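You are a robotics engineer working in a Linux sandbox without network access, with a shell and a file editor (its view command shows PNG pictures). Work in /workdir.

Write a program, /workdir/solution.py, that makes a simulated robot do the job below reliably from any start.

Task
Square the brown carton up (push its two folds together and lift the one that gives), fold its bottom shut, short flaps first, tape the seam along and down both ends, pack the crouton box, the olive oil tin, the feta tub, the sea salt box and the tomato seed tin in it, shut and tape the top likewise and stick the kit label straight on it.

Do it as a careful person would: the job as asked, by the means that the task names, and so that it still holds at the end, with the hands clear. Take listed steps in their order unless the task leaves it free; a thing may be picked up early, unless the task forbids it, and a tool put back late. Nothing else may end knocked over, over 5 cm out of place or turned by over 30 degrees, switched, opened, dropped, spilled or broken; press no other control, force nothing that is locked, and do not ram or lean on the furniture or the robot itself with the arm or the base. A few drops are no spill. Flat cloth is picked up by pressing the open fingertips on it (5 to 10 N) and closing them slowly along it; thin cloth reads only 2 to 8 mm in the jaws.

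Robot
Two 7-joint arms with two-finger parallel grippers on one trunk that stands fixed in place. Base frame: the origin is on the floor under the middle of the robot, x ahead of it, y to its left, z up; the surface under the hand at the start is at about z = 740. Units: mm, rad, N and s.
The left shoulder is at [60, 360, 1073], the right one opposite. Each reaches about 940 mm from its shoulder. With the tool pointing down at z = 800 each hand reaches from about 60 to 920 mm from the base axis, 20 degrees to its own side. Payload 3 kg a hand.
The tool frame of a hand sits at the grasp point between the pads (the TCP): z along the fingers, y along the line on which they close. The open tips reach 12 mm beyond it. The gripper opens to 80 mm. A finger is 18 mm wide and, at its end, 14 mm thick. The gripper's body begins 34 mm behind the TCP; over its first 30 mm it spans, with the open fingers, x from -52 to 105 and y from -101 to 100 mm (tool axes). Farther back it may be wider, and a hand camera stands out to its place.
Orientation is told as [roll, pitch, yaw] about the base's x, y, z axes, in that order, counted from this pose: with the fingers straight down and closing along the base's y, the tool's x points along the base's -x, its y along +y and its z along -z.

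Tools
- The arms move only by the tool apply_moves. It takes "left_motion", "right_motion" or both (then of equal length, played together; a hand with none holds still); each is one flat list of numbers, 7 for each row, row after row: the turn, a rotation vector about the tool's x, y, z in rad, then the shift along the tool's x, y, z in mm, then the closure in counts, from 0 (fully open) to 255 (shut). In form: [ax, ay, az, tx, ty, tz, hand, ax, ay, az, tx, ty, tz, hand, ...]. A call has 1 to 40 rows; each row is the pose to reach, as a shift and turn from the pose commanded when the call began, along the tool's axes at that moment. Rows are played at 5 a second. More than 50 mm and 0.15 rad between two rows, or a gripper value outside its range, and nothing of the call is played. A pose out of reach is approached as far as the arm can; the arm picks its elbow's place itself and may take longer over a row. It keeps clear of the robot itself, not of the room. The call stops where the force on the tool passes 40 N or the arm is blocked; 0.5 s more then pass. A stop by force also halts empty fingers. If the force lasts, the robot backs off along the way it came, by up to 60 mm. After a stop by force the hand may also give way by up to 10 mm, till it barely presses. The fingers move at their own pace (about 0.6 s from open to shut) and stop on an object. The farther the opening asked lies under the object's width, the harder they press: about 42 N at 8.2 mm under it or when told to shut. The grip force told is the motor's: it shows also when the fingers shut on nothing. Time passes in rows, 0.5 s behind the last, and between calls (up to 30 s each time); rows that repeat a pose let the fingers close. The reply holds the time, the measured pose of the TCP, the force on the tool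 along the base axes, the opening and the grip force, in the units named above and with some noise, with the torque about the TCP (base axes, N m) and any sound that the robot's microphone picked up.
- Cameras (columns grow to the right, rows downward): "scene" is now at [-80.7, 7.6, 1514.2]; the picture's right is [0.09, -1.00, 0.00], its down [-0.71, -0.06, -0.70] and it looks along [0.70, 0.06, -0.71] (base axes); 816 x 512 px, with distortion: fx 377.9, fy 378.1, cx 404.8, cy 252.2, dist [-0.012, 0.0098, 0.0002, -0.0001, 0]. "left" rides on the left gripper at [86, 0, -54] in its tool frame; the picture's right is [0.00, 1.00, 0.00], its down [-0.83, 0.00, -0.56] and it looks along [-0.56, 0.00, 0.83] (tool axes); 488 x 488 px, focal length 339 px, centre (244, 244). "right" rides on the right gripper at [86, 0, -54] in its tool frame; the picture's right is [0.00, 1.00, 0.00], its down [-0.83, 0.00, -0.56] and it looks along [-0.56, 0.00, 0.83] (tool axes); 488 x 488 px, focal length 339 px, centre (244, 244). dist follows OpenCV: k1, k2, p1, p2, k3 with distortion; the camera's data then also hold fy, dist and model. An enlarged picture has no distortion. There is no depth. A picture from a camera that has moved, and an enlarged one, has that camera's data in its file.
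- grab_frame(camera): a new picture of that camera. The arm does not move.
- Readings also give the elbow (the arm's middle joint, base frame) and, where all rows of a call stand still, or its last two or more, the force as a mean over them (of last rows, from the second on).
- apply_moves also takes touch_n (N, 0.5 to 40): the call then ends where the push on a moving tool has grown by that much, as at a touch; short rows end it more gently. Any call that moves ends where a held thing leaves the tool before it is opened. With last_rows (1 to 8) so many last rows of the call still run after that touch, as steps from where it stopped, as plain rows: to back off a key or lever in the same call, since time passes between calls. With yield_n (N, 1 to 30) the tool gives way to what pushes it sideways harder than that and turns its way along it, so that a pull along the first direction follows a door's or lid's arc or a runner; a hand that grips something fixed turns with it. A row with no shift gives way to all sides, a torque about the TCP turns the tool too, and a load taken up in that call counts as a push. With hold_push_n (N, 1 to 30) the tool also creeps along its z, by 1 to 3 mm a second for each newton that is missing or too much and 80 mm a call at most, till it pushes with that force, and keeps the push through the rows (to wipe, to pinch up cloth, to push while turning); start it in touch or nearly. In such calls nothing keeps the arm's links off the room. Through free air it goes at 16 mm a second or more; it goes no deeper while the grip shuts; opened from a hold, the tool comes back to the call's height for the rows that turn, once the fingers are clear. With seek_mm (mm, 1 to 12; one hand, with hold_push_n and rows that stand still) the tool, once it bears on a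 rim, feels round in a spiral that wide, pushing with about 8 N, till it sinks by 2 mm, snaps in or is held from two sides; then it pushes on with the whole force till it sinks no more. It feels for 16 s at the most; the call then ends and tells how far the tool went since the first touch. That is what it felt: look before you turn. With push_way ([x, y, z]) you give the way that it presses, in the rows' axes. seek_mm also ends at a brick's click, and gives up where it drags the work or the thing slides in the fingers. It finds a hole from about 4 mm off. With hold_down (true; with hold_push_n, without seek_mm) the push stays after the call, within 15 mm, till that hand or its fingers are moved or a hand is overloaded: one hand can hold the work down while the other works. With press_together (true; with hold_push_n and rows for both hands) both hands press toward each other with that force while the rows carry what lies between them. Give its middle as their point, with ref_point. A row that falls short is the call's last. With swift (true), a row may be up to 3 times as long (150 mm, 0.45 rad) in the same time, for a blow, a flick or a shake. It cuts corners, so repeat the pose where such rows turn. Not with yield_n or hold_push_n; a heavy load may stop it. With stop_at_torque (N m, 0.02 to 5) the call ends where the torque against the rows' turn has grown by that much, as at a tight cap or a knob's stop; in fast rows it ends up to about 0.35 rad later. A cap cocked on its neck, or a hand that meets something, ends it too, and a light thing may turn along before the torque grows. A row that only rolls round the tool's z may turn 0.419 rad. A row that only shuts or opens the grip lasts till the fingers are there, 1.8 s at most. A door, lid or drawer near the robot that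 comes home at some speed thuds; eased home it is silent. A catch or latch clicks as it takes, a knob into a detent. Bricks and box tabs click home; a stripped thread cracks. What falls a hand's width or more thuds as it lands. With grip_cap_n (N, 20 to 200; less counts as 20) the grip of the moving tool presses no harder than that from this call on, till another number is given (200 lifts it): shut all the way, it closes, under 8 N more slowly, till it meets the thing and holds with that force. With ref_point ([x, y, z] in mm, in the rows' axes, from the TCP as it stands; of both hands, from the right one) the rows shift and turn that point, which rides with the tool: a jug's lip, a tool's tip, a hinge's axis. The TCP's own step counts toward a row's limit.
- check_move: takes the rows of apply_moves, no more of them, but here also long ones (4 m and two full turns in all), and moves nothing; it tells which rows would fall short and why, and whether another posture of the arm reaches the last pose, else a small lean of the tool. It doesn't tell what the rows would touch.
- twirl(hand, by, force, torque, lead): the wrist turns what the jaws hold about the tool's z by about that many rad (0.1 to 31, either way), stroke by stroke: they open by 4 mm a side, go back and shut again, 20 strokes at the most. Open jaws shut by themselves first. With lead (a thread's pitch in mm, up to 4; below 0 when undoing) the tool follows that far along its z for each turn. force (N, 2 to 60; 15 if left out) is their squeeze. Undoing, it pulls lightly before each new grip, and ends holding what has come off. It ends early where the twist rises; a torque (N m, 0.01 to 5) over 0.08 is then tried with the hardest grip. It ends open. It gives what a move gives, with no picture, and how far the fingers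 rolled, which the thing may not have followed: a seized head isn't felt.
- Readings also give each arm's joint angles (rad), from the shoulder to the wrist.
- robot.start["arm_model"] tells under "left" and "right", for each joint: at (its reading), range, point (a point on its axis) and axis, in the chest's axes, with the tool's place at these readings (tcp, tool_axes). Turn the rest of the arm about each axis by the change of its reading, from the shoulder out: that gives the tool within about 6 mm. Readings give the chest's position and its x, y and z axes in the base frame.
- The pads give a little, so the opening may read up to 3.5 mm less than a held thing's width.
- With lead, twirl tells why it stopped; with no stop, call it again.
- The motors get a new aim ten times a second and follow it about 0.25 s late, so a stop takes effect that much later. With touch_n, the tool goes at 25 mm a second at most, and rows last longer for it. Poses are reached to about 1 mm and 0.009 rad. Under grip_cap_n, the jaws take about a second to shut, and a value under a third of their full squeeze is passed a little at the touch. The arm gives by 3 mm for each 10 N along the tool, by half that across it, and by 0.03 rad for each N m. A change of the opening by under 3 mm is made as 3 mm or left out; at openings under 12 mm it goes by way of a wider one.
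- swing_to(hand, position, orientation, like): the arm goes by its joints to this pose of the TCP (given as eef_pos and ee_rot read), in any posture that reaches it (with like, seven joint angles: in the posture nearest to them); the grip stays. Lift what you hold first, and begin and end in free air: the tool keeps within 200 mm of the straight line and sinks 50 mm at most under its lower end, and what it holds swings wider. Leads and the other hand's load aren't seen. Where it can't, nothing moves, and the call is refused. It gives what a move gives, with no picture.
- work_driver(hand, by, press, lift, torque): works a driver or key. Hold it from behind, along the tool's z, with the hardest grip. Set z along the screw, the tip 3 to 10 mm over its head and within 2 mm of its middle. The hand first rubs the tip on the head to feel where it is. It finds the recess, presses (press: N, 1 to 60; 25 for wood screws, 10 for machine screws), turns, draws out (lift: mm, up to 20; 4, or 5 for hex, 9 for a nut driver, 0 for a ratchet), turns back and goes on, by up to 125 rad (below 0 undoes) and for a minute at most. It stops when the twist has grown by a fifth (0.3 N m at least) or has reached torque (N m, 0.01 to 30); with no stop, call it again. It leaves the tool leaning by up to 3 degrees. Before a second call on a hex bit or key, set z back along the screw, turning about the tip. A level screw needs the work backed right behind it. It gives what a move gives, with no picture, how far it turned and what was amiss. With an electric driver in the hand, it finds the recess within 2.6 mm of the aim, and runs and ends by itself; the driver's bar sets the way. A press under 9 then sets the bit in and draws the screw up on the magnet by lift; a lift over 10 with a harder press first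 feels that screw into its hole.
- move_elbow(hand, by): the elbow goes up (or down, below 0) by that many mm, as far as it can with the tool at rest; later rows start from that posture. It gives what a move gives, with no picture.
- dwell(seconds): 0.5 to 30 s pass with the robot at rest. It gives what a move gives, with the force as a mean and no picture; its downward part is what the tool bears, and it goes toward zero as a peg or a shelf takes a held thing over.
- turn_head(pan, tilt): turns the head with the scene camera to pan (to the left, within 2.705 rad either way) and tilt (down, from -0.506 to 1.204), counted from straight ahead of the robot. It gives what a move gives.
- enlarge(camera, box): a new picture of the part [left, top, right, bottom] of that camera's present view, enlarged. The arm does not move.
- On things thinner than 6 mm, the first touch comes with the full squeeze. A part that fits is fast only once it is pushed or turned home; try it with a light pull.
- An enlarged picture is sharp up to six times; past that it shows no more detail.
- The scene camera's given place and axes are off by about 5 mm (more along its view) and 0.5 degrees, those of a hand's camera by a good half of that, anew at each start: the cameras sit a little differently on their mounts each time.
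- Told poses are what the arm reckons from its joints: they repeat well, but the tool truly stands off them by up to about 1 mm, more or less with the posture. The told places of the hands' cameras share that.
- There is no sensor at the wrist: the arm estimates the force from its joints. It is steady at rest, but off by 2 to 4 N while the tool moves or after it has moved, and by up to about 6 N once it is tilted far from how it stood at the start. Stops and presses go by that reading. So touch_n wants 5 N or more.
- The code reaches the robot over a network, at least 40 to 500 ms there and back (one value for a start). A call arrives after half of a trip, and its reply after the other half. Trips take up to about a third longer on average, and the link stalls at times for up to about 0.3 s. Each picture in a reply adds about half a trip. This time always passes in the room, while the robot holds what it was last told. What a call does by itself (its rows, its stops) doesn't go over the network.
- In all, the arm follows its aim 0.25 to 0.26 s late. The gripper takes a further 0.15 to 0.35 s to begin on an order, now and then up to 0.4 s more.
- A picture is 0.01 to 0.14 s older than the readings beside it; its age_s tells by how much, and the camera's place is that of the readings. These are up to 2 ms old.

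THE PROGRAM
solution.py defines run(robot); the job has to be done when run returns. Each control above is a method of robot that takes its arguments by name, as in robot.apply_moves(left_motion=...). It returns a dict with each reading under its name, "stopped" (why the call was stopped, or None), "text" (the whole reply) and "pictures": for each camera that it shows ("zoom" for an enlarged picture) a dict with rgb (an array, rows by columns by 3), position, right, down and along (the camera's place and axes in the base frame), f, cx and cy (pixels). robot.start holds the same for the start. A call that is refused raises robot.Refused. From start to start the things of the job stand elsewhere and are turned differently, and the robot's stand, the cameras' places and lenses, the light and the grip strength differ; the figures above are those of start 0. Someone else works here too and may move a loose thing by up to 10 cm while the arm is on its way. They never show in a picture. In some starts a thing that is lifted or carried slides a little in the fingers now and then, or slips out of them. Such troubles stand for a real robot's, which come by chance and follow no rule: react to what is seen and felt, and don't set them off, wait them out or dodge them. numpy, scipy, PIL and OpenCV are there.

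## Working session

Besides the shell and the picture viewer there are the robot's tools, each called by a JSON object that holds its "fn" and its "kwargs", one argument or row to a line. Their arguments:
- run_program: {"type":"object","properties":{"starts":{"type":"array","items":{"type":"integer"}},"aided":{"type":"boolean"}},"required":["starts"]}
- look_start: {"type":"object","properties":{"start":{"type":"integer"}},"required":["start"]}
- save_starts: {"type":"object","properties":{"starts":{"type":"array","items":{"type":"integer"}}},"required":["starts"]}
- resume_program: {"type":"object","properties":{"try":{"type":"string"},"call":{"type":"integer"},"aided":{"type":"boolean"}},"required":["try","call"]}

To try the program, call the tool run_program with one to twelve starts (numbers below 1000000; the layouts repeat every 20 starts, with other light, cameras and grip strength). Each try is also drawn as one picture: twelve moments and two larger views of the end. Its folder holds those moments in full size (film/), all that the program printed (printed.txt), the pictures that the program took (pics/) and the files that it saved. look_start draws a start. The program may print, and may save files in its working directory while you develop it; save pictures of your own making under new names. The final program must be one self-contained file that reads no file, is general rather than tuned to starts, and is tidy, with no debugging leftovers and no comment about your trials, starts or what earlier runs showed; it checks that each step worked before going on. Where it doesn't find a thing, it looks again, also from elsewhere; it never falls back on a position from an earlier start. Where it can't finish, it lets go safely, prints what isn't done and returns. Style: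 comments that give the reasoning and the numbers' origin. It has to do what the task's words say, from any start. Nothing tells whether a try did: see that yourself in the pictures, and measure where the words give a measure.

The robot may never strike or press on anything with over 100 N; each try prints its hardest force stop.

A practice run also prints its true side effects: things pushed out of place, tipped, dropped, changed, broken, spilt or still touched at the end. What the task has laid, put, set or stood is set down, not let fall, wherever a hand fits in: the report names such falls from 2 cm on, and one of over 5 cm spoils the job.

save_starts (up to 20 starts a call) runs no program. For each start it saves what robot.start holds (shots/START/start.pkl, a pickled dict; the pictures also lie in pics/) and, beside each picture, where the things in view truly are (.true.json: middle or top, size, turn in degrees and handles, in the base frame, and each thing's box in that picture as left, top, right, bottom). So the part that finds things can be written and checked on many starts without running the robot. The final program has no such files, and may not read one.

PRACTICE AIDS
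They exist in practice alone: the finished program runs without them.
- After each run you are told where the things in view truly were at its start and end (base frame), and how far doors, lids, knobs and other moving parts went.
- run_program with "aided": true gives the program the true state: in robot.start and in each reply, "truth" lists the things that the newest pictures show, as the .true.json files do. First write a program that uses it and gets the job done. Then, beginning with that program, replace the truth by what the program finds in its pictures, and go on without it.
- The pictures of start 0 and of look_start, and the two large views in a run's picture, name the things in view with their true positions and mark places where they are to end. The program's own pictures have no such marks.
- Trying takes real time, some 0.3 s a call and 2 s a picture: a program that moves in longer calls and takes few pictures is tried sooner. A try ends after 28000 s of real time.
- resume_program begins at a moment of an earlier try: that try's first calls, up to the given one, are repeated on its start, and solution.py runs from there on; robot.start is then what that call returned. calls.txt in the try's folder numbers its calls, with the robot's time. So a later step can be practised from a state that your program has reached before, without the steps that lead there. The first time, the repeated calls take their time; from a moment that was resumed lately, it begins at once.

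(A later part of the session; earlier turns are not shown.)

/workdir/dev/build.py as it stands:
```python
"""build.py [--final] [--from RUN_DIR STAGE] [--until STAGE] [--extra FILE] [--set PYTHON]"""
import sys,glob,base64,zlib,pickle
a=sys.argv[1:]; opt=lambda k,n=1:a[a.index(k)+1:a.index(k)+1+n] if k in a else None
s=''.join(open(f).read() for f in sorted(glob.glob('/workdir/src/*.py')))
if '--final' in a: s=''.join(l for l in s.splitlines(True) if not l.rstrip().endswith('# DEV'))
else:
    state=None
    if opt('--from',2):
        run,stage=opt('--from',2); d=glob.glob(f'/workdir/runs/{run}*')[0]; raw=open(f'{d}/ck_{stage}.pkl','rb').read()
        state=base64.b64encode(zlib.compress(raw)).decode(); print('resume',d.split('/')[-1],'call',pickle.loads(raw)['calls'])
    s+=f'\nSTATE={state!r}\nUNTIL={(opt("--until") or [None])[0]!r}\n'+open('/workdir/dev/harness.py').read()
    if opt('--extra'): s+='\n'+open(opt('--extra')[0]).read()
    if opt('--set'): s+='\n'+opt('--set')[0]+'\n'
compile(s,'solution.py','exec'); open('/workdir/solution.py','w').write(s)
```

View /tmp/a.png

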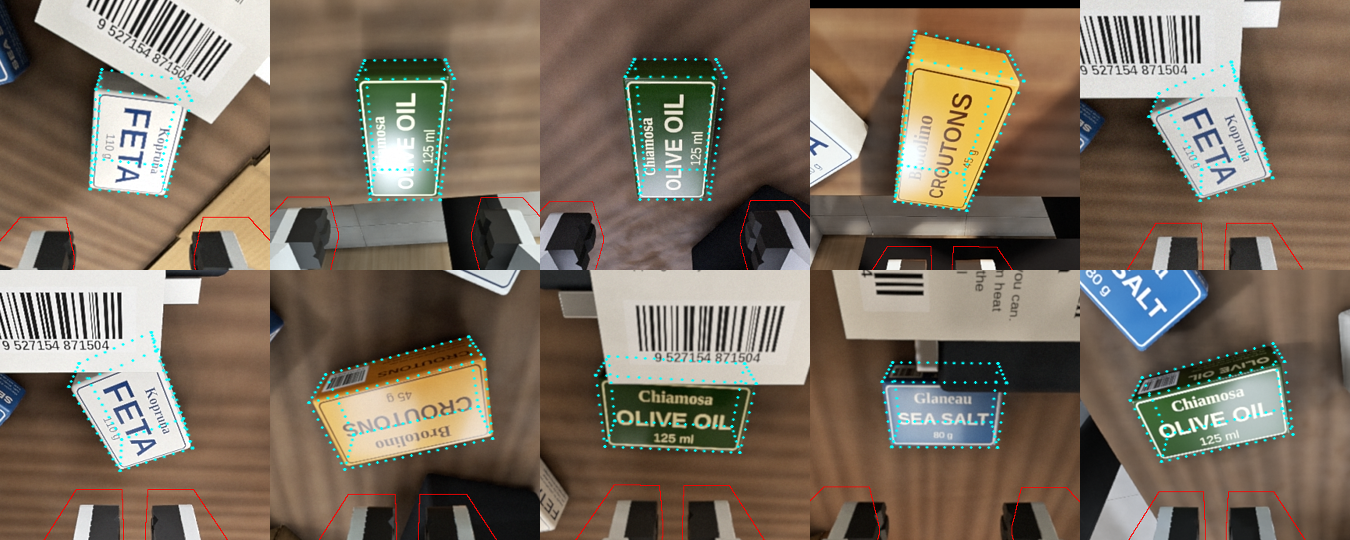

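```bash
cd /workdir && ./py dev/build.py --final && ./py dev/unused.py; wc -l solution.py; grep -n -i -E "#.*\b(start [0-9]|run [0-9]|trial|tried|earlier run)" solution.py; cp solution.py final_v121.py.bak
```

```text
unused []
filled 375 {'o'}
undefined set()
twice []
2967 solution.py
319:    # One corner mostly does. The shortest ways, for the tool and for the joints, are tried first.
797:        # Draw trials, then draw again round the best of them, ever closer.
```

{"fn": "run_program", "kwargs": {
  "starts": [200,201,202,203,204,205,206,207,208,209]
}}

```text
start 200: the program ran to its end; ended at 2131 s after 1250 calls; force stops 0; side effects: none; picture: runs/121_start200/film.png
truly, at the start (base frame, mm): brown carton middle [610.0, 75.0, 742.0], turned -96.0 degrees; crouton box middle [492.0, 321.0, 760.0], turned -22.0 degrees; brown carton inside top [565.0, 79.0, 828.0], turned -96.0 degrees; olive oil tin middle [588.0, 469.0, 756.0], turned -142.0 degrees; feta tub middle [619.0, 350.0, 758.0], turned -17.0 degrees; sea salt box middle [460.0, 483.0, 756.0], turned -13.0 degrees; tomato seed tin middle [615.0, -459.0, 751.0], turned -80.0 degrees; kit label middle [745.0, 386.0, 815.0], turned -123.0 degrees; brown carton back bottom flap middle [499.0, -85.0, 752.0], turned to 0.0 degrees (shut 90.0, open 0.0); brown carton back wall middle [592.0, -94.0, 752.0], turned to 178.0 degrees (shut 90.0, open 0.0); brown carton right bottom flap middle [499.0, -120.0, 745.0], turned to -0.0 degrees (shut 90.0, open 0.0); brown carton front bottom flap middle [516.0, 84.0, 742.0], turned to 0.0 degrees (shut 90.0, open 0.0); brown carton left bottom flap middle [524.0, 119.0, 749.0], turned to 0.0 degrees (shut 90.0, open 0.0);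 brown carton left wall middle [613.0, 110.0, 749.0], turned to 2.0 degrees (shut 90.0, open 0.0); brown carton back top flap middle [686.0, -104.0, 752.0], turned to 0.0 degrees (shut 90.0, open 0.0); brown carton front top flap middle [703.0, 65.0, 742.0], turned to 0.0 degrees (shut 90.0, open 0.0)
truly, at the end (base frame, mm): brown carton middle [650.0, 66.0, 792.0], turned -59.0 degrees; kit label middle [544.0, -7.0, 845.0], turned -149.0 degrees; planter pot middle [569.0, -595.0, 769.0], turned -90.0 degrees; folded green t-shirt middle [566.0, 685.0, 771.0], turned -89.0 degrees; planter pot middle [569.0, -681.0, 769.0], turned -90.0 degrees; folded green t-shirt middle [569.0, 689.0, 750.0], turned -91.0 degrees; planter pot middle [569.0, -767.0, 769.0], turned -90.0 degrees; chive seedling middle [694.0, -608.0, 794.0], turned -90.0 degrees
truly, parts that move: brown carton back bottom flap turns from 90 (shut) to 0 (open) degrees: 0 at the start, -0.3 to 90.3 on the way, 90 at the end; brown carton back wall turns from 90 (shut) to 0 (open) degrees: 178 at the start, 45 to 178 on the way, 90.1 at the end; brown carton right bottom flap turns from 90 (shut) to 0 (open) degrees: -0 at the start, -0 to 101.2 on the way, 89.7 at the end; brown carton front bottom flap turns from 90 (shut) to 0 (open) degrees: 0 at the start, -0.5 to 90.3 on the way, 90 at the end; brown carton left bottom flap turns from 90 (shut) to 0 (open) degrees: 0 at the start, -0.2 to 98.5 on the way, 89.7 at the end; brown carton left wall turns from 90 (shut) to 0 (open) degrees: 2 at the start, 2 to 135 on the way, 89.9 at the end; brown carton back top flap turns from 90 (shut) to 0 (open) degrees: 0 at the start, -0.3 to 90.3 on the way, 90.1 at the end; brown carton front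 top flap turns from 90 (shut) to 0 (open) degrees: 0 at the start, -1 to 90.3 on the way, 90.1 at the end
The carton is packed, taped and labelled.

start 201: the program ran to its end; ended at 1092 s after 719 calls; force stops 1, the hardest at 40 N; side effects: none; picture: runs/121_start201/film.png
truly, at the start (base frame, mm): brown carton middle [510.0, 135.0, 742.0], turned -79.0 degrees; crouton box middle [338.0, 300.0, 760.0], turned -90.0 degrees; brown carton inside top [467.0, 126.0, 828.0], turned -79.0 degrees; olive oil tin middle [407.0, 422.0, 756.0], turned 167.0 degrees; feta tub middle [436.0, 326.0, 758.0], turned 173.0 degrees; sea salt box middle [518.0, 467.0, 756.0], turned 128.0 degrees; tomato seed tin middle [408.0, -481.0, 751.0], turned 133.0 degrees; kit label middle [631.0, 371.0, 815.0], turned -110.0 degrees; brown carton back bottom flap middle [451.0, -50.0, 752.0], turned to 0.0 degrees (shut 90.0, open 0.0); brown carton back wall middle [543.0, -32.0, 752.0], turned to 178.0 degrees (shut 90.0, open 0.0); brown carton front bottom flap middle [418.0, 117.0, 742.0], turned to 0.0 degrees (shut 90.0, open 0.0); folded green t-shirt middle [466.0, 685.0, 771.0], turned -89.0 degrees; brown carton left bottom flap middle [415.0, 152.0, 749.0], turned to 0.0 degrees (shut 90.0, open 0.0); label feeder middle [655.0, 362.0, 777.0], turned -110.0 degrees; green tape gun middle [466.0, -285.0, 769.0], turned 5.0 degrees; brown carton back top flap middle [635.0, -14.0, 752.0], turned to 0.0 degrees (shut 90.0, open 0.0)
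truly, at the end (base frame, mm): brown carton middle [652.0, 18.0, 792.0], turned -69.0 degrees; kit label middle [533.0, -32.0, 845.0], turned -159.0 degrees; planter pot middle [469.0, -595.0, 769.0], turned -90.0 degrees; folded green t-shirt middle [466.0, 685.0, 771.0], turned -89.0 degrees; planter pot middle [469.0, -681.0, 769.0], turned -90.0 degrees; chive seedling middle [594.0, -608.0, 794.0], turned -90.0 degrees; folded green t-shirt middle [469.0, 689.0, 750.0], turned -91.0 degrees; basil seedling middle [594.0, -680.0, 791.0], turned -90.0 degrees; planter pot middle [469.0, -767.0, 769.0], turned -90.0 degrees; purple basil seedling middle [594.0, -752.0, 791.0], turned -90.0 degrees; green tape gun middle [467.0, -285.0, 769.0], turned 5.0 degrees; seedling holder middle [594.0, -680.0, 754.0], turned -90.0 degrees
truly, parts that move: brown carton back bottom flap turns from 90 (shut) to 0 (open) degrees: 0 at the start, -0.5 to 90.3 on the way, 90 at the end; brown carton back wall turns from 90 (shut) to 0 (open) degrees: 178 at the start, 45 to 178 on the way, 90.1 at the end; brown carton front bottom flap turns from 90 (shut) to 0 (open) degrees: 0 at the start, -0.4 to 90.3 on the way, 90 at the end; brown carton left bottom flap turns from 90 (shut) to 0 (open) degrees: 0 at the start, 0 to 101.6 on the way, 89.7 at the end; brown carton back top flap turns from 90 (shut) to 0 (open) degrees: 0 at the start, -0.4 to 90.3 on the way, 90.1 at the end; brown carton left wall turns from 90 (shut) to 0 (open) degrees: 2 at the start, 2 to 135 on the way, 89.9 at the end; brown carton left top flap turns from 90 (shut) to 0 (open) degrees: 0 at the start, 0 to 98.5 on the way, 89.9 at the end; brown carton right bottom flap turns from 90 (shut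) to 0 (open) degrees: -0 at the start, -0.1 to 100.7 on the way, 89.7 at the end
The carton is packed, taped and labelled.

start 202: the program ran to its end; ended at 1358 s after 753 calls; force stops 0; side effects: none; picture: runs/121_start202/film.png
truly, at the start (base frame, mm): crouton box middle [381.0, 219.0, 760.0], turned -172.0 degrees; brown carton inside top [424.0, 55.0, 828.0], turned -90.0 degrees; olive oil tin middle [372.0, 395.0, 756.0], turned -105.0 degrees; feta tub middle [470.0, 442.0, 758.0], turned 61.0 degrees; sea salt box middle [500.0, 321.0, 756.0], turned -105.0 degrees; tomato seed tin middle [444.0, -480.0, 751.0], turned -121.0 degrees; kit label middle [604.0, 300.0, 815.0], turned -90.0 degrees; brown carton back wall middle [469.0, -115.0, 752.0], turned to 178.0 degrees (shut 90.0, open 0.0); brown carton back top flap middle [563.0, -115.0, 752.0], turned to 0.0 degrees (shut 90.0, open 0.0); brown carton back bottom flap middle [375.0, -115.0, 752.0], turned to 0.0 degrees (shut 90.0, open 0.0); brown carton left wall middle [469.0, 90.0, 749.0], turned to 2.0 degrees (shut 90.0, open 0.0); brown carton front top flap middle [563.0, 55.0, 742.0], turned to 0.0 degrees (shut 90.0, open 0.0); brown carton front bottom flap middle [375.0, 55.0, 742.0], turned to 0.0 degrees (shut 90.0, open 0.0); brown carton left top flap middle [559.0, 90.0, 749.0], turned to 0.0 degrees (shut 90.0, open 0.0); brown carton left bottom flap middle [379.0, 90.0, 749.0], turned to 0.0 degrees (shut 90.0, open 0.0); label feeder middle [630.0, 300.0, 777.0], turned -90.0 degrees
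truly, at the end (base frame, mm): brown carton middle [650.0, 21.0, 792.0], turned -69.0 degrees; kit label middle [533.0, -28.0, 845.0], turned -159.0 degrees; folded green t-shirt middle [466.0, 635.0, 771.0], turned -89.0 degrees; planter pot middle [469.0, -645.0, 769.0], turned -90.0 degrees; folded green t-shirt middle [469.0, 639.0, 750.0], turned -91.0 degrees; planter pot middle [469.0, -731.0, 769.0], turned -90.0 degrees; chive seedling middle [594.0, -658.0, 794.0], turned -90.0 degrees; green tape gun middle [501.0, -357.0, 769.0], turned 2.0 degrees; basil seedling middle [594.0, -730.0, 791.0], turned -90.0 degrees; planter pot middle [469.0, -817.0, 769.0], turned -90.0 degrees
truly, parts that move: brown carton back wall turns from 90 (shut) to 0 (open) degrees: 178 at the start, 45 to 178 on the way, 90 at the end; brown carton back top flap turns from 90 (shut) to 0 (open) degrees: 0 at the start, 0 to 90.3 on the way, 90.1 at the end; brown carton back bottom flap turns from 90 (shut) to 0 (open) degrees: 0 at the start, -0.5 to 90.3 on the way, 90 at the end; brown carton left wall turns from 90 (shut) to 0 (open) degrees: 2 at the start, 2 to 135 on the way, 90 at the end; brown carton front top flap turns from 90 (shut) to 0 (open) degrees: 0 at the start, -1 to 90.3 on the way, 90.1 at the end; brown carton front bottom flap turns from 90 (shut) to 0 (open) degrees: 0 at the start, -0.2 to 90.3 on the way, 90 at the end; brown carton left top flap turns from 90 (shut) to 0 (open) degrees: 0 at the start, -0.2 to 99.1 on the way, 89.9 at the end; brown carton left bottom flap turns from 90 (shut) to 0 (open) degrees: 0 at the start, -0.2 to 99.5 on the way, 89.7 at the end
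The carton is packed, taped and labelled.

start 203: the program ran to its end; ended at 1279 s after 763 calls; force stops 0; side effects: none; picture: runs/121_start203/film.png
truly, at the start (base frame, mm): brown carton middle [474.0, 64.0, 742.0], turned -72.0 degrees; crouton box middle [367.0, 305.0, 760.0], turned 94.0 degrees; brown carton inside top [432.0, 50.0, 828.0], turned -72.0 degrees; olive oil tin middle [340.0, 504.0, 756.0], turned 75.0 degrees; feta tub middle [682.0, 144.0, 758.0], turned -105.0 degrees; sea salt box middle [514.0, 451.0, 756.0], turned 94.0 degrees; tomato seed tin middle [340.0, -470.0, 751.0], turned -102.0 degrees; kit label middle [624.0, 312.0, 815.0], turned -86.0 degrees; label feeder middle [650.0, 314.0, 777.0], turned -86.0 degrees; brown carton back bottom flap middle [439.0, -126.0, 752.0], turned to 0.0 degrees (shut 90.0, open 0.0); brown carton front bottom flap middle [385.0, 35.0, 742.0], turned to 0.0 degrees (shut 90.0, open 0.0); brown carton left bottom flap middle [378.0, 69.0, 749.0], turned to 0.0 degrees (shut 90.0, open 0.0); brown carton back wall middle [528.0, -97.0, 752.0], turned to 178.0 degrees (shut 90.0, open 0.0); brown carton left wall middle [463.0, 98.0, 749.0], turned to 2.0 degrees (shut 90.0, open 0.0); brown carton back top flap middle [617.0, -67.0, 752.0], turned to 0.0 degrees (shut 90.0, open 0.0); brown carton front top flap middle [563.0, 94.0, 742.0], turned to 0.0 degrees (shut 90.0, open 0.0)
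truly, at the end (base frame, mm): brown carton middle [669.0, 42.0, 792.0], turned -64.0 degrees; kit label middle [556.0, -17.0, 845.0], turned -154.0 degrees; planter pot middle [469.0, -595.0, 769.0], turned -90.0 degrees; folded green t-shirt middle [466.0, 685.0, 771.0], turned -89.0 degrees; planter pot middle [469.0, -681.0, 769.0], turned -90.0 degrees; chive seedling middle [594.0, -608.0, 794.0], turned -90.0 degrees; folded green t-shirt middle [469.0, 689.0, 750.0], turned -91.0 degrees; basil seedling middle [594.0, -680.0, 791.0], turned -90.0 degrees; planter pot middle [469.0, -767.0, 769.0], turned -90.0 degrees; purple basil seedling middle [594.0, -752.0, 791.0], turned -90.0 degrees; seedling holder middle [594.0, -680.0, 754.0], turned -90.0 degrees
truly, parts that move: brown carton back bottom flap turns from 90 (shut) to 0 (open) degrees: 0 at the start, 0 to 90.3 on the way, 90 at the end; brown carton front bottom flap turns from 90 (shut) to 0 (open) degrees: 0 at the start, -0.2 to 90.3 on the way, 90 at the end; brown carton left bottom flap turns from 90 (shut) to 0 (open) degrees: 0 at the start, -0.6 to 97.5 on the way, 89.7 at the end; brown carton back wall turns from 90 (shut) to 0 (open) degrees: 178 at the start, 45 to 178 on the way, 90.1 at the end; brown carton left wall turns from 90 (shut) to 0 (open) degrees: 2 at the start, 2 to 135 on the way, 89.9 at the end; brown carton back top flap turns from 90 (shut) to 0 (open) degrees: 0 at the start, 0 to 90.3 on the way, 90.1 at the end; brown carton front top flap turns from 90 (shut) to 0 (open) degrees: 0 at the start, -1.3 to 90.3 on the way, 90.1 at the end; brown carton right bottom flap turns from 90 (shut) to 0 (open) degrees: -0 at the start, -0.1 to 100.1 on the way, 89.7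 at the end
The carton is packed, taped and labelled.

start 204: the program ran to its end; ended at 1490 s after 793 calls; force stops 0; side effects: none; picture: runs/121_start204/film.png
truly, at the start (base frame, mm): brown carton middle [419.0, 5.0, 742.0], turned -90.0 degrees; crouton box middle [308.0, 208.0, 760.0], turned 171.0 degrees; brown carton inside top [374.0, 5.0, 828.0], turned -90.0 degrees; olive oil tin middle [323.0, 390.0, 756.0], turned 52.0 degrees; feta tub middle [449.0, 220.0, 758.0], turned -157.0 degrees; sea salt box middle [461.0, 337.0, 756.0], turned -136.0 degrees; tomato seed tin middle [303.0, -574.0, 751.0], turned -4.0 degrees; kit label middle [554.0, 250.0, 815.0], turned -90.0 degrees; label feeder middle [580.0, 250.0, 777.0], turned -90.0 degrees; brown carton back top flap middle [513.0, -165.0, 752.0], turned to 0.0 degrees (shut 90.0, open 0.0); brown carton back wall middle [419.0, -165.0, 752.0], turned to 178.0 degrees (shut 90.0, open 0.0); folded green t-shirt middle [416.0, 585.0, 771.0], turned -89.0 degrees; brown carton front top flap middle [513.0, 5.0, 742.0], turned to 0.0 degrees (shut 90.0, open 0.0); folded green t-shirt middle [419.0, 590.0, 750.0], turned -91.0 degrees; leaflet middle [793.0, -110.0, 873.0], turned -90.0 degrees; brown carton left top flap middle [509.0, 40.0, 749.0], turned to 0.0 degrees (shut 90.0, open 0.0)
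truly, at the end (base frame, mm): brown carton middle [590.0, -58.0, 792.0], turned -70.0 degrees; kit label middle [474.0, -108.0, 845.0], turned -159.0 degrees; folded green t-shirt middle [416.0, 585.0, 771.0], turned -89.0 degrees; folded green t-shirt middle [419.0, 590.0, 750.0], turned -91.0 degrees; planter pot middle [419.0, -695.0, 769.0], turned -90.0 degrees; green tape gun middle [450.0, -405.0, 769.0], turned 2.0 degrees; chive seedling middle [544.0, -708.0, 794.0], turned -90.0 degrees; planter pot middle [419.0, -781.0, 769.0], turned -90.0 degrees; basil seedling middle [544.0, -780.0, 791.0], turned -90.0 degrees
truly, parts that move: brown carton back top flap turns from 90 (shut) to 0 (open) degrees: 0 at the start, 0 to 90.3 on the way, 90.1 at the end; brown carton back wall turns from 90 (shut) to 0 (open) degrees: 178 at the start, 45 to 178 on the way, 90.3 at the end; brown carton front top flap turns from 90 (shut) to 0 (open) degrees: 0 at the start, -1.9 to 90.3 on the way, 90.1 at the end; brown carton left top flap turns from 90 (shut) to 0 (open) degrees: 0 at the start, 0 to 97.8 on the way, 89.9 at the end; brown carton right wall turns from 90 (shut) to 0 (open) degrees: 2 at the start, 2 to 135 on the way, 89.7 at the end; brown carton right top flap turns from 90 (shut) to 0 (open) degrees: -0 at the start, -0 to 100.2 on the way, 89.9 at the end; brown carton right bottom flap turns from 90 (shut) to 0 (open) degrees: -0 at the start, -0.1 to 100 on the way, 89.7 at the end; brown carton back bottom flap turns from 90 (shut) to 0 (open) degrees: 0 at the start, 0 to 90.3 on the way, 90 at the end
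The carton is packed, taped and labelled.

start 205: the program ran to its end; ended at 1139 s after 710 calls; force stops 0; side effects: none; picture: runs/121_start205/film.png
truly, at the start (base frame, mm): brown carton middle [441.0, 158.0, 742.0], turned -83.0 degrees; crouton box middle [444.0, 377.0, 760.0], turned -10.0 degrees; brown carton inside top [396.0, 153.0, 828.0], turned -83.0 degrees; olive oil tin middle [410.0, 487.0, 756.0], turned -56.0 degrees; feta tub middle [586.0, 334.0, 758.0], turned 7.0 degrees; sea salt box middle [511.0, 492.0, 756.0], turned 11.0 degrees; tomato seed tin middle [452.0, -438.0, 751.0], turned -84.0 degrees; kit label middle [633.0, 450.0, 815.0], turned -90.0 degrees; brown carton back top flap middle [553.0, 0.0, 752.0], turned to 0.0 degrees (shut 90.0, open 0.0); brown carton back wall middle [460.0, -11.0, 752.0], turned to 178.0 degrees (shut 90.0, open 0.0); brown carton back bottom flap middle [367.0, -22.0, 752.0], turned to 0.0 degrees (shut 90.0, open 0.0); brown carton front top flap middle [534.0, 169.0, 742.0], turned to 0.0 degrees (shut 90.0, open 0.0); brown carton left top flap middle [526.0, 203.0, 749.0], turned to 0.0 degrees (shut 90.0, open 0.0); brown carton left wall middle [437.0, 193.0, 749.0], turned to 2.0 degrees (shut 90.0, open 0.0); leaflet middle [806.0, 119.0, 873.0], turned -92.0 degrees; brown carton front bottom flap middle [348.0, 147.0, 742.0], turned to 0.0 degrees (shut 90.0, open 0.0)
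truly, at the end (base frame, mm): brown carton middle [609.0, 3.0, 792.0], turned -64.0 degrees; kit label middle [497.0, -58.0, 845.0], turned -155.0 degrees; planter pot middle [519.0, -545.0, 769.0], turned -90.0 degrees; planter pot middle [519.0, -631.0, 769.0], turned -90.0 degrees; planter pot middle [519.0, -717.0, 769.0], turned -90.0 degrees; folded green t-shirt middle [516.0, 735.0, 771.0], turned -89.0 degrees; chive seedling middle [644.0, -558.0, 794.0], turned -90.0 degrees; basil seedling middle [644.0, -630.0, 791.0], turned -90.0 degrees; folded green t-shirt middle [519.0, 739.0, 750.0], turned -91.0 degrees; purple basil seedling middle [644.0, -702.0, 791.0], turned -90.0 degrees; label feeder middle [659.0, 450.0, 777.0], turned -90.0 degrees
truly, parts that move: brown carton back top flap turns from 90 (shut) to 0 (open) degrees: 0 at the start, 0 to 90.3 on the way, 90.1 at the end; brown carton back wall turns from 90 (shut) to 0 (open) degrees: 178 at the start, 45 to 178 on the way, 90 at the end; brown carton back bottom flap turns from 90 (shut) to 0 (open) degrees: 0 at the start, -0.5 to 90.3 on the way, 90 at the end; brown carton front top flap turns from 90 (shut) to 0 (open) degrees: 0 at the start, -1.5 to 90.3 on the way, 90.1 at the end; brown carton left top flap turns from 90 (shut) to 0 (open) degrees: 0 at the start, 0 to 99.2 on the way, 89.9 at the end; brown carton left wall turns from 90 (shut) to 0 (open) degrees: 2 at the start, 2 to 135 on the way, 90 at the end; brown carton front bottom flap turns from 90 (shut) to 0 (open) degrees: 0 at the start, -0.3 to 90.3 on the way, 90 at the end; brown carton left bottom flap turns from 90 (shut) to 0 (open) degrees: 0 at the start, 0 to 99.1 on the way, 89.7 at the end
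The carton is packed, taped and labelled.

start 206: the program ran to its end; ended at 1627 s after 1016 calls; force stops 0; side effects: none; picture: runs/121_start206/film.png
truly, at the start (base frame, mm): brown carton middle [439.0, 71.0, 742.0], turned -76.0 degrees; crouton box middle [488.0, 268.0, 760.0], turned 18.0 degrees; brown carton inside top [395.0, 61.0, 828.0], turned -76.0 degrees; olive oil tin middle [455.0, 386.0, 756.0], turned 98.0 degrees; feta tub middle [560.0, 429.0, 758.0], turned 161.0 degrees; sea salt box middle [661.0, 157.0, 756.0], turned -101.0 degrees; tomato seed tin middle [422.0, -479.0, 751.0], turned -116.0 degrees; kit label middle [695.0, 320.0, 815.0], turned -115.0 degrees; brown carton back wall middle [478.0, -94.0, 752.0], turned to 178.0 degrees (shut 90.0, open 0.0); brown carton back top flap middle [570.0, -72.0, 752.0], turned to 0.0 degrees (shut 90.0, open 0.0); brown carton back bottom flap middle [387.0, -116.0, 752.0], turned to 0.0 degrees (shut 90.0, open 0.0); brown carton front top flap middle [530.0, 93.0, 742.0], turned to 0.0 degrees (shut 90.0, open 0.0); brown carton left wall middle [430.0, 105.0, 749.0], turned to 2.0 degrees (shut 90.0, open 0.0); brown carton left top flap middle [518.0, 126.0, 749.0], turned to 0.0 degrees (shut 90.0, open 0.0); brown carton front bottom flap middle [347.0, 49.0, 742.0], turned to 0.0 degrees (shut 90.0, open 0.0); brown carton left bottom flap middle [343.0, 84.0, 749.0], turned to 0.0 degrees (shut 90.0, open 0.0)
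truly, at the end (base frame, mm): brown carton middle [604.0, -1.0, 792.0], turned -66.0 degrees; kit label middle [491.0, -64.0, 845.0], turned -155.0 degrees; folded green t-shirt middle [516.0, 635.0, 771.0], turned -89.0 degrees; planter pot middle [519.0, -645.0, 769.0], turned -90.0 degrees; folded green t-shirt middle [519.0, 640.0, 750.0], turned -91.0 degrees; planter pot middle [519.0, -731.0, 769.0], turned -90.0 degrees; chive seedling middle [644.0, -658.0, 794.0], turned -90.0 degrees; basil seedling middle [644.0, -730.0, 791.0], turned -90.0 degrees
truly, parts that move: brown carton back wall turns from 90 (shut) to 0 (open) degrees: 178 at the start, 45 to 178 on the way, 90.1 at the end; brown carton back top flap turns from 90 (shut) to 0 (open) degrees: 0 at the start, -0.1 to 90.3 on the way, 90.1 at the end; brown carton back bottom flap turns from 90 (shut) to 0 (open) degrees: 0 at the start, 0 to 90.3 on the way, 90 at the end; brown carton front top flap turns from 90 (shut) to 0 (open) degrees: 0 at the start, -1.5 to 90.3 on the way, 90.1 at the end; brown carton left wall turns from 90 (shut) to 0 (open) degrees: 2 at the start, 2 to 135 on the way, 89.9 at the end; brown carton left top flap turns from 90 (shut) to 0 (open) degrees: 0 at the start, 0 to 99.2 on the way, 89.9 at the end; brown carton front bottom flap turns from 90 (shut) to 0 (open) degrees: 0 at the start, 0 to 90.3 on the way, 90 at the end; brown carton left bottom flap turns from 90 (shut) to 0 (open) degrees: 0 at the start, 0 to 102.2 on the way, 89.7 at the end
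The carton is packed, taped and labelled.

start 207: the program ran to its end; ended at 1282 s after 769 calls; force stops 0; side effects: none; picture: runs/121_start207/film.png
truly, at the start (base frame, mm): brown carton middle [460.0, 118.0, 742.0], turned -65.0 degrees; crouton box middle [435.0, 322.0, 760.0], turned 87.0 degrees; brown carton inside top [420.0, 98.0, 828.0], turned -65.0 degrees; olive oil tin middle [555.0, 365.0, 756.0], turned 139.0 degrees; feta tub middle [640.0, 493.0, 758.0], turned -170.0 degrees; sea salt box middle [410.0, 568.0, 756.0], turned 32.0 degrees; tomato seed tin middle [560.0, -419.0, 751.0], turned 141.0 degrees; kit label middle [695.0, 339.0, 815.0], turned -71.0 degrees; brown carton back top flap middle [617.0, 4.0, 752.0], turned to 0.0 degrees (shut 90.0, open 0.0); brown carton back wall middle [532.0, -36.0, 752.0], turned to 178.0 degrees (shut 90.0, open 0.0); brown carton left top flap middle [526.0, 188.0, 749.0], turned to 0.0 degrees (shut 90.0, open 0.0); brown carton left wall middle [445.0, 149.0, 749.0], turned to 2.0 degrees (shut 90.0, open 0.0); brown carton back bottom flap middle [448.0, -76.0, 752.0], turned to 0.0 degrees (shut 90.0, open 0.0); brown carton front top flap middle [545.0, 158.0, 742.0], turned to 0.0 degrees (shut 90.0, open 0.0); green tape gun middle [562.0, -215.0, 769.0], turned -11.0 degrees; brown carton left bottom flap middle [364.0, 111.0, 749.0], turned to 0.0 degrees (shut 90.0, open 0.0)
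truly, at the end (base frame, mm): brown carton middle [667.0, 44.0, 792.0], turned -64.0 degrees; kit label middle [556.0, -19.0, 845.0], turned -154.0 degrees; planter pot middle [519.0, -545.0, 769.0], turned -90.0 degrees; planter pot middle [519.0, -631.0, 769.0], turned -90.0 degrees; planter pot middle [519.0, -717.0, 769.0], turned -90.0 degrees; folded green t-shirt middle [516.0, 735.0, 771.0], turned -89.0 degrees; chive seedling middle [644.0, -558.0, 794.0], turned -90.0 degrees; basil seedling middle [644.0, -630.0, 791.0], turned -90.0 degrees; folded green t-shirt middle [519.0, 739.0, 750.0], turned -91.0 degrees; purple basil seedling middle [644.0, -702.0, 791.0], turned -90.0 degrees
truly, parts that move: brown carton back top flap turns from 90 (shut) to 0 (open) degrees: 0 at the start, -0.1 to 90.3 on the way, 90.1 at the end; brown carton back wall turns from 90 (shut) to 0 (open) degrees: 178 at the start, 45 to 178 on the way, 90 at the end; brown carton left top flap turns from 90 (shut) to 0 (open) degrees: 0 at the start, 0 to 99.8 on the way, 89.8 at the end; brown carton left wall turns from 90 (shut) to 0 (open) degrees: 2 at the start, 2 to 135 on the way, 90 at the end; brown carton back bottom flap turns from 90 (shut) to 0 (open) degrees: 0 at the start, -0.4 to 90.3 on the way, 90 at the end; brown carton front top flap turns from 90 (shut) to 0 (open) degrees: 0 at the start, -1 to 90.3 on the way, 90.1 at the end; brown carton left bottom flap turns from 90 (shut) to 0 (open) degrees: 0 at the start, 0 to 99.2 on the way, 89.7 at the end; brown carton right bottom flap turns from 90 (shut) to 0 (open) degrees: -0 at the start, -0 to 99.1 on the way, 89.7 at the end
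The carton is packed, taped and labelled.

start 208: the program ran to its end; ended at 1259 s after 748 calls; force stops 0; side effects: none; picture: runs/121_start208/film.png
truly, at the start (base frame, mm): brown carton middle [529.0, 24.0, 742.0], turned -89.0 degrees; crouton box middle [461.0, 245.0, 760.0], turned 66.0 degrees; brown carton inside top [485.0, 23.0, 828.0], turned -89.0 degrees; olive oil tin middle [567.0, 353.0, 756.0], turned -102.0 degrees; feta tub middle [562.0, 242.0, 758.0], turned 115.0 degrees; sea salt box middle [752.0, 124.0, 756.0], turned -23.0 degrees; tomato seed tin middle [453.0, -524.0, 751.0], turned 164.0 degrees; kit label middle [698.0, 310.0, 815.0], turned -94.0 degrees; brown carton back top flap middle [627.0, -144.0, 752.0], turned to 0.0 degrees (shut 90.0, open 0.0); brown carton back wall middle [533.0, -146.0, 752.0], turned to 178.0 degrees (shut 90.0, open 0.0); green tape gun middle [592.0, -391.0, 769.0], turned -7.0 degrees; brown carton back bottom flap middle [439.0, -148.0, 752.0], turned to 0.0 degrees (shut 90.0, open 0.0); label feeder middle [724.0, 308.0, 777.0], turned -94.0 degrees; brown carton front top flap middle [623.0, 26.0, 742.0], turned to 0.0 degrees (shut 90.0, open 0.0); folded green t-shirt middle [566.0, 635.0, 771.0], turned -89.0 degrees; brown carton left top flap middle [619.0, 61.0, 749.0], turned to 0.0 degrees (shut 90.0, open 0.0)
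truly, at the end (base frame, mm): brown carton middle [629.0, -56.0, 792.0], turned -64.0 degrees; kit label middle [515.0, -115.0, 845.0], turned -154.0 degrees; folded green t-shirt middle [566.0, 635.0, 771.0], turned -89.0 degrees; planter pot middle [569.0, -645.0, 769.0], turned -90.0 degrees; folded green t-shirt middle [569.0, 640.0, 750.0], turned -91.0 degrees; planter pot middle [569.0, -731.0, 769.0], turned -90.0 degrees; green tape gun middle [593.0, -390.0, 769.0], turned -6.0 degrees
truly, parts that move: brown carton back top flap turns from 90 (shut) to 0 (open) degrees: 0 at the start, -0.1 to 90.3 on the way, 90.1 at the end; brown carton back wall turns from 90 (shut) to 0 (open) degrees: 178 at the start, 45 to 178 on the way, 90.1 at the end; brown carton back bottom flap turns from 90 (shut) to 0 (open) degrees: 0 at the start, 0 to 90.3 on the way, 90 at the end; brown carton front top flap turns from 90 (shut) to 0 (open) degrees: 0 at the start, -1.2 to 90.3 on the way, 90.1 at the end; brown carton left top flap turns from 90 (shut) to 0 (open) degrees: 0 at the start, 0 to 100.4 on the way, 89.9 at the end; brown carton right bottom flap turns from 90 (shut) to 0 (open) degrees: -0 at the start, -0.2 to 100.8 on the way, 89.7 at the end; brown carton right wall turns from 90 (shut) to 0 (open) degrees: 2 at the start, 2 to 135 on the way, 89.9 at the end; brown carton right top flap turns from 90 (shut) to 0 (open) degrees: -0 at the start, -0.3 to 100 on the way, 89.9 at the end
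The carton is packed, taped and labelled.

start 209: the program ran to its end; ended at 862 s after 571 calls; force stops 0; side effects: kit croutons was dropped, not set down; crouton box was let fall 20 cm into its place; picture: runs/121_start209/film.png
truly, at the start (base frame, mm): brown carton middle [529.0, 152.0, 742.0], turned -73.0 degrees; crouton box middle [418.0, 368.0, 760.0], turned -11.0 degrees; brown carton inside top [487.0, 139.0, 828.0], turned -73.0 degrees; olive oil tin middle [629.0, 536.0, 756.0], turned -41.0 degrees; feta tub middle [414.0, 465.0, 758.0], turned -56.0 degrees; sea salt box middle [588.0, 373.0, 756.0], turned 86.0 degrees; tomato seed tin middle [461.0, -409.0, 751.0], turned 2.0 degrees; kit label middle [720.0, 395.0, 815.0], turned -126.0 degrees; leaflet middle [856.0, -26.0, 873.0], turned -99.0 degrees; brown carton back top flap middle [668.0, 17.0, 752.0], turned to 0.0 degrees (shut 90.0, open 0.0); brown carton back wall middle [579.0, -11.0, 752.0], turned to 178.0 degrees (shut 90.0, open 0.0); folded green t-shirt middle [516.0, 735.0, 771.0], turned -89.0 degrees; folded green t-shirt middle [519.0, 739.0, 750.0], turned -91.0 degrees; label feeder middle [741.0, 380.0, 777.0], turned -126.0 degrees; green tape gun middle [537.0, -224.0, 769.0], turned 23.0 degrees; brown carton back bottom flap middle [489.0, -38.0, 752.0], turned to 0.0 degrees (shut 90.0, open 0.0)
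truly, at the end (base frame, mm): brown carton middle [685.0, -35.0, 792.0], turned -84.0 degrees; crouton box middle [643.0, -140.0, 774.0], turned -174.0 degrees; brown carton inside top [599.0, -45.0, 748.0], turned -84.0 degrees; olive oil tin middle [643.0, -95.0, 763.0], turned 6.0 degrees; feta tub middle [414.0, 465.0, 758.0], turned -56.0 degrees; sea salt box middle [588.0, 373.0, 756.0], turned 86.0 degrees; tomato seed tin middle [461.0, -409.0, 751.0], turned 2.0 degrees; kit label middle [720.0, 395.0, 815.0], turned -126.0 degrees; planter pot middle [519.0, -545.0, 769.0], turned -90.0 degrees; planter pot middle [519.0, -631.0, 769.0], turned -90.0 degrees; planter pot middle [519.0, -717.0, 769.0], turned -90.0 degrees; folded green t-shirt middle [516.0, 735.0, 771.0], turned -89.0 degrees; chive seedling middle [644.0, -558.0, 794.0], turned -90.0 degrees; basil seedling middle [644.0, -630.0, 791.0], turned -90.0 degrees; folded green t-shirt middle [519.0, 739.0, 750.0], turned -91.0 degrees; purple basil seedling middle [644.0, -702.0, 791.0], turned -90.0 degrees
truly, parts that move: brown carton back top flap turns from 90 (shut) to 0 (open) degrees: 0 at the start, -1.3 to 2.5 on the way, -1.3 at the end; brown carton back wall turns from 90 (shut) to 0 (open) degrees: 178 at the start, 45 to 178 on the way, 90.1 at the end; brown carton back bottom flap turns from 90 (shut) to 0 (open) degrees: 0 at the start, -0.4 to 90.3 on the way, 90 at the end; brown carton left wall turns from 90 (shut) to 0 (open) degrees: 2 at the start, 2 to 135 on the way, 89.9 at the end; brown carton left bottom flap turns from 90 (shut) to 0 (open) degrees: 0 at the start, 0 to 101.2 on the way, 89.7 at the end; brown carton left top flap turns from 90 (shut)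 to 0 (open) degrees: 0 at the start, -0.5 to 0.1 on the way, -0.5 at the end; brown carton front bottom flap turns from 90 (shut) to 0 (open) degrees: 0 at the start, -0.1 to 90.3 on the way, 90 at the end; brown carton front top flap turns from 90 (shut) to 0 (open) degrees: 0 at the start, -1.5 to 0.6 on the way, -0.1 at the end
Not done (the olive oil tin stands too high in the carton): packing, folding the top, taping the top, sticking on the label
```

```bash
cd /workdir && cat runs/121_start209/printed.txt | tail -5; ls runs/121_start209/pics | tail -30 | tr '\n' ' '; cat dev/plain.py; ./py dev/build.py
```

```text
Not done (the olive oil tin stands too high in the carton): packing, folding the top, taping the top, sticking on the label
533_left.json 533_left.png 544_left.json 544_left.png 545_zoom.json 545_zoom.png 559_left.json 559_left.png 561_left.json 561_left.png 562_zoom.json 562_zoom.png 577_left.json 577_left.png 579_left.json 579_left.png 580_zoom.json 580_zoom.png 592_left.json 592_left.png 594_left.json 594_left.png 595_zoom.json 595_zoom.png 608_left.json 608_left.png 610_left.json 610_left.png 611_zoom.json 611_zoom.png """pictures of an unaided run, as views"""
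from v0 import *
import json,os
def plain(G,run):
    d=f'/workdir/runs/{run}/pics'; V={}
    for f in sorted(glob.glob(d+'/*.png')):
        n=os.path.basename(f)[:-4]; k,tag=n.split('_'); k=int(k)
        if k==0 or tag=='scene': continue
        p=json.load(open(f[:-4]+'.json')); p['rgb']=cv2.imread(f)[...,::-1]
        v=G['View'](p,'scene' if tag=='zoom' else tag); v.k=k
        if tag!='zoom': v.screen[335:,:125]=1; v.screen[335:,363:]=1
        V[k]=v
    first=[V[k] for k in sorted(V)[:15]]
    c=f'/workdir/runs/{run}/cal.pkl'
    if not os.path.exists(c):
        m=G['calibrate'](first); pickle.dump((m,G['tints'](first)),open(c,'wb'))
    m,t=pickle.load(open(c,'rb'))
    for v in V.values(): v.mount(m[v.camera]).tint(t[v.camera])
    return V
```

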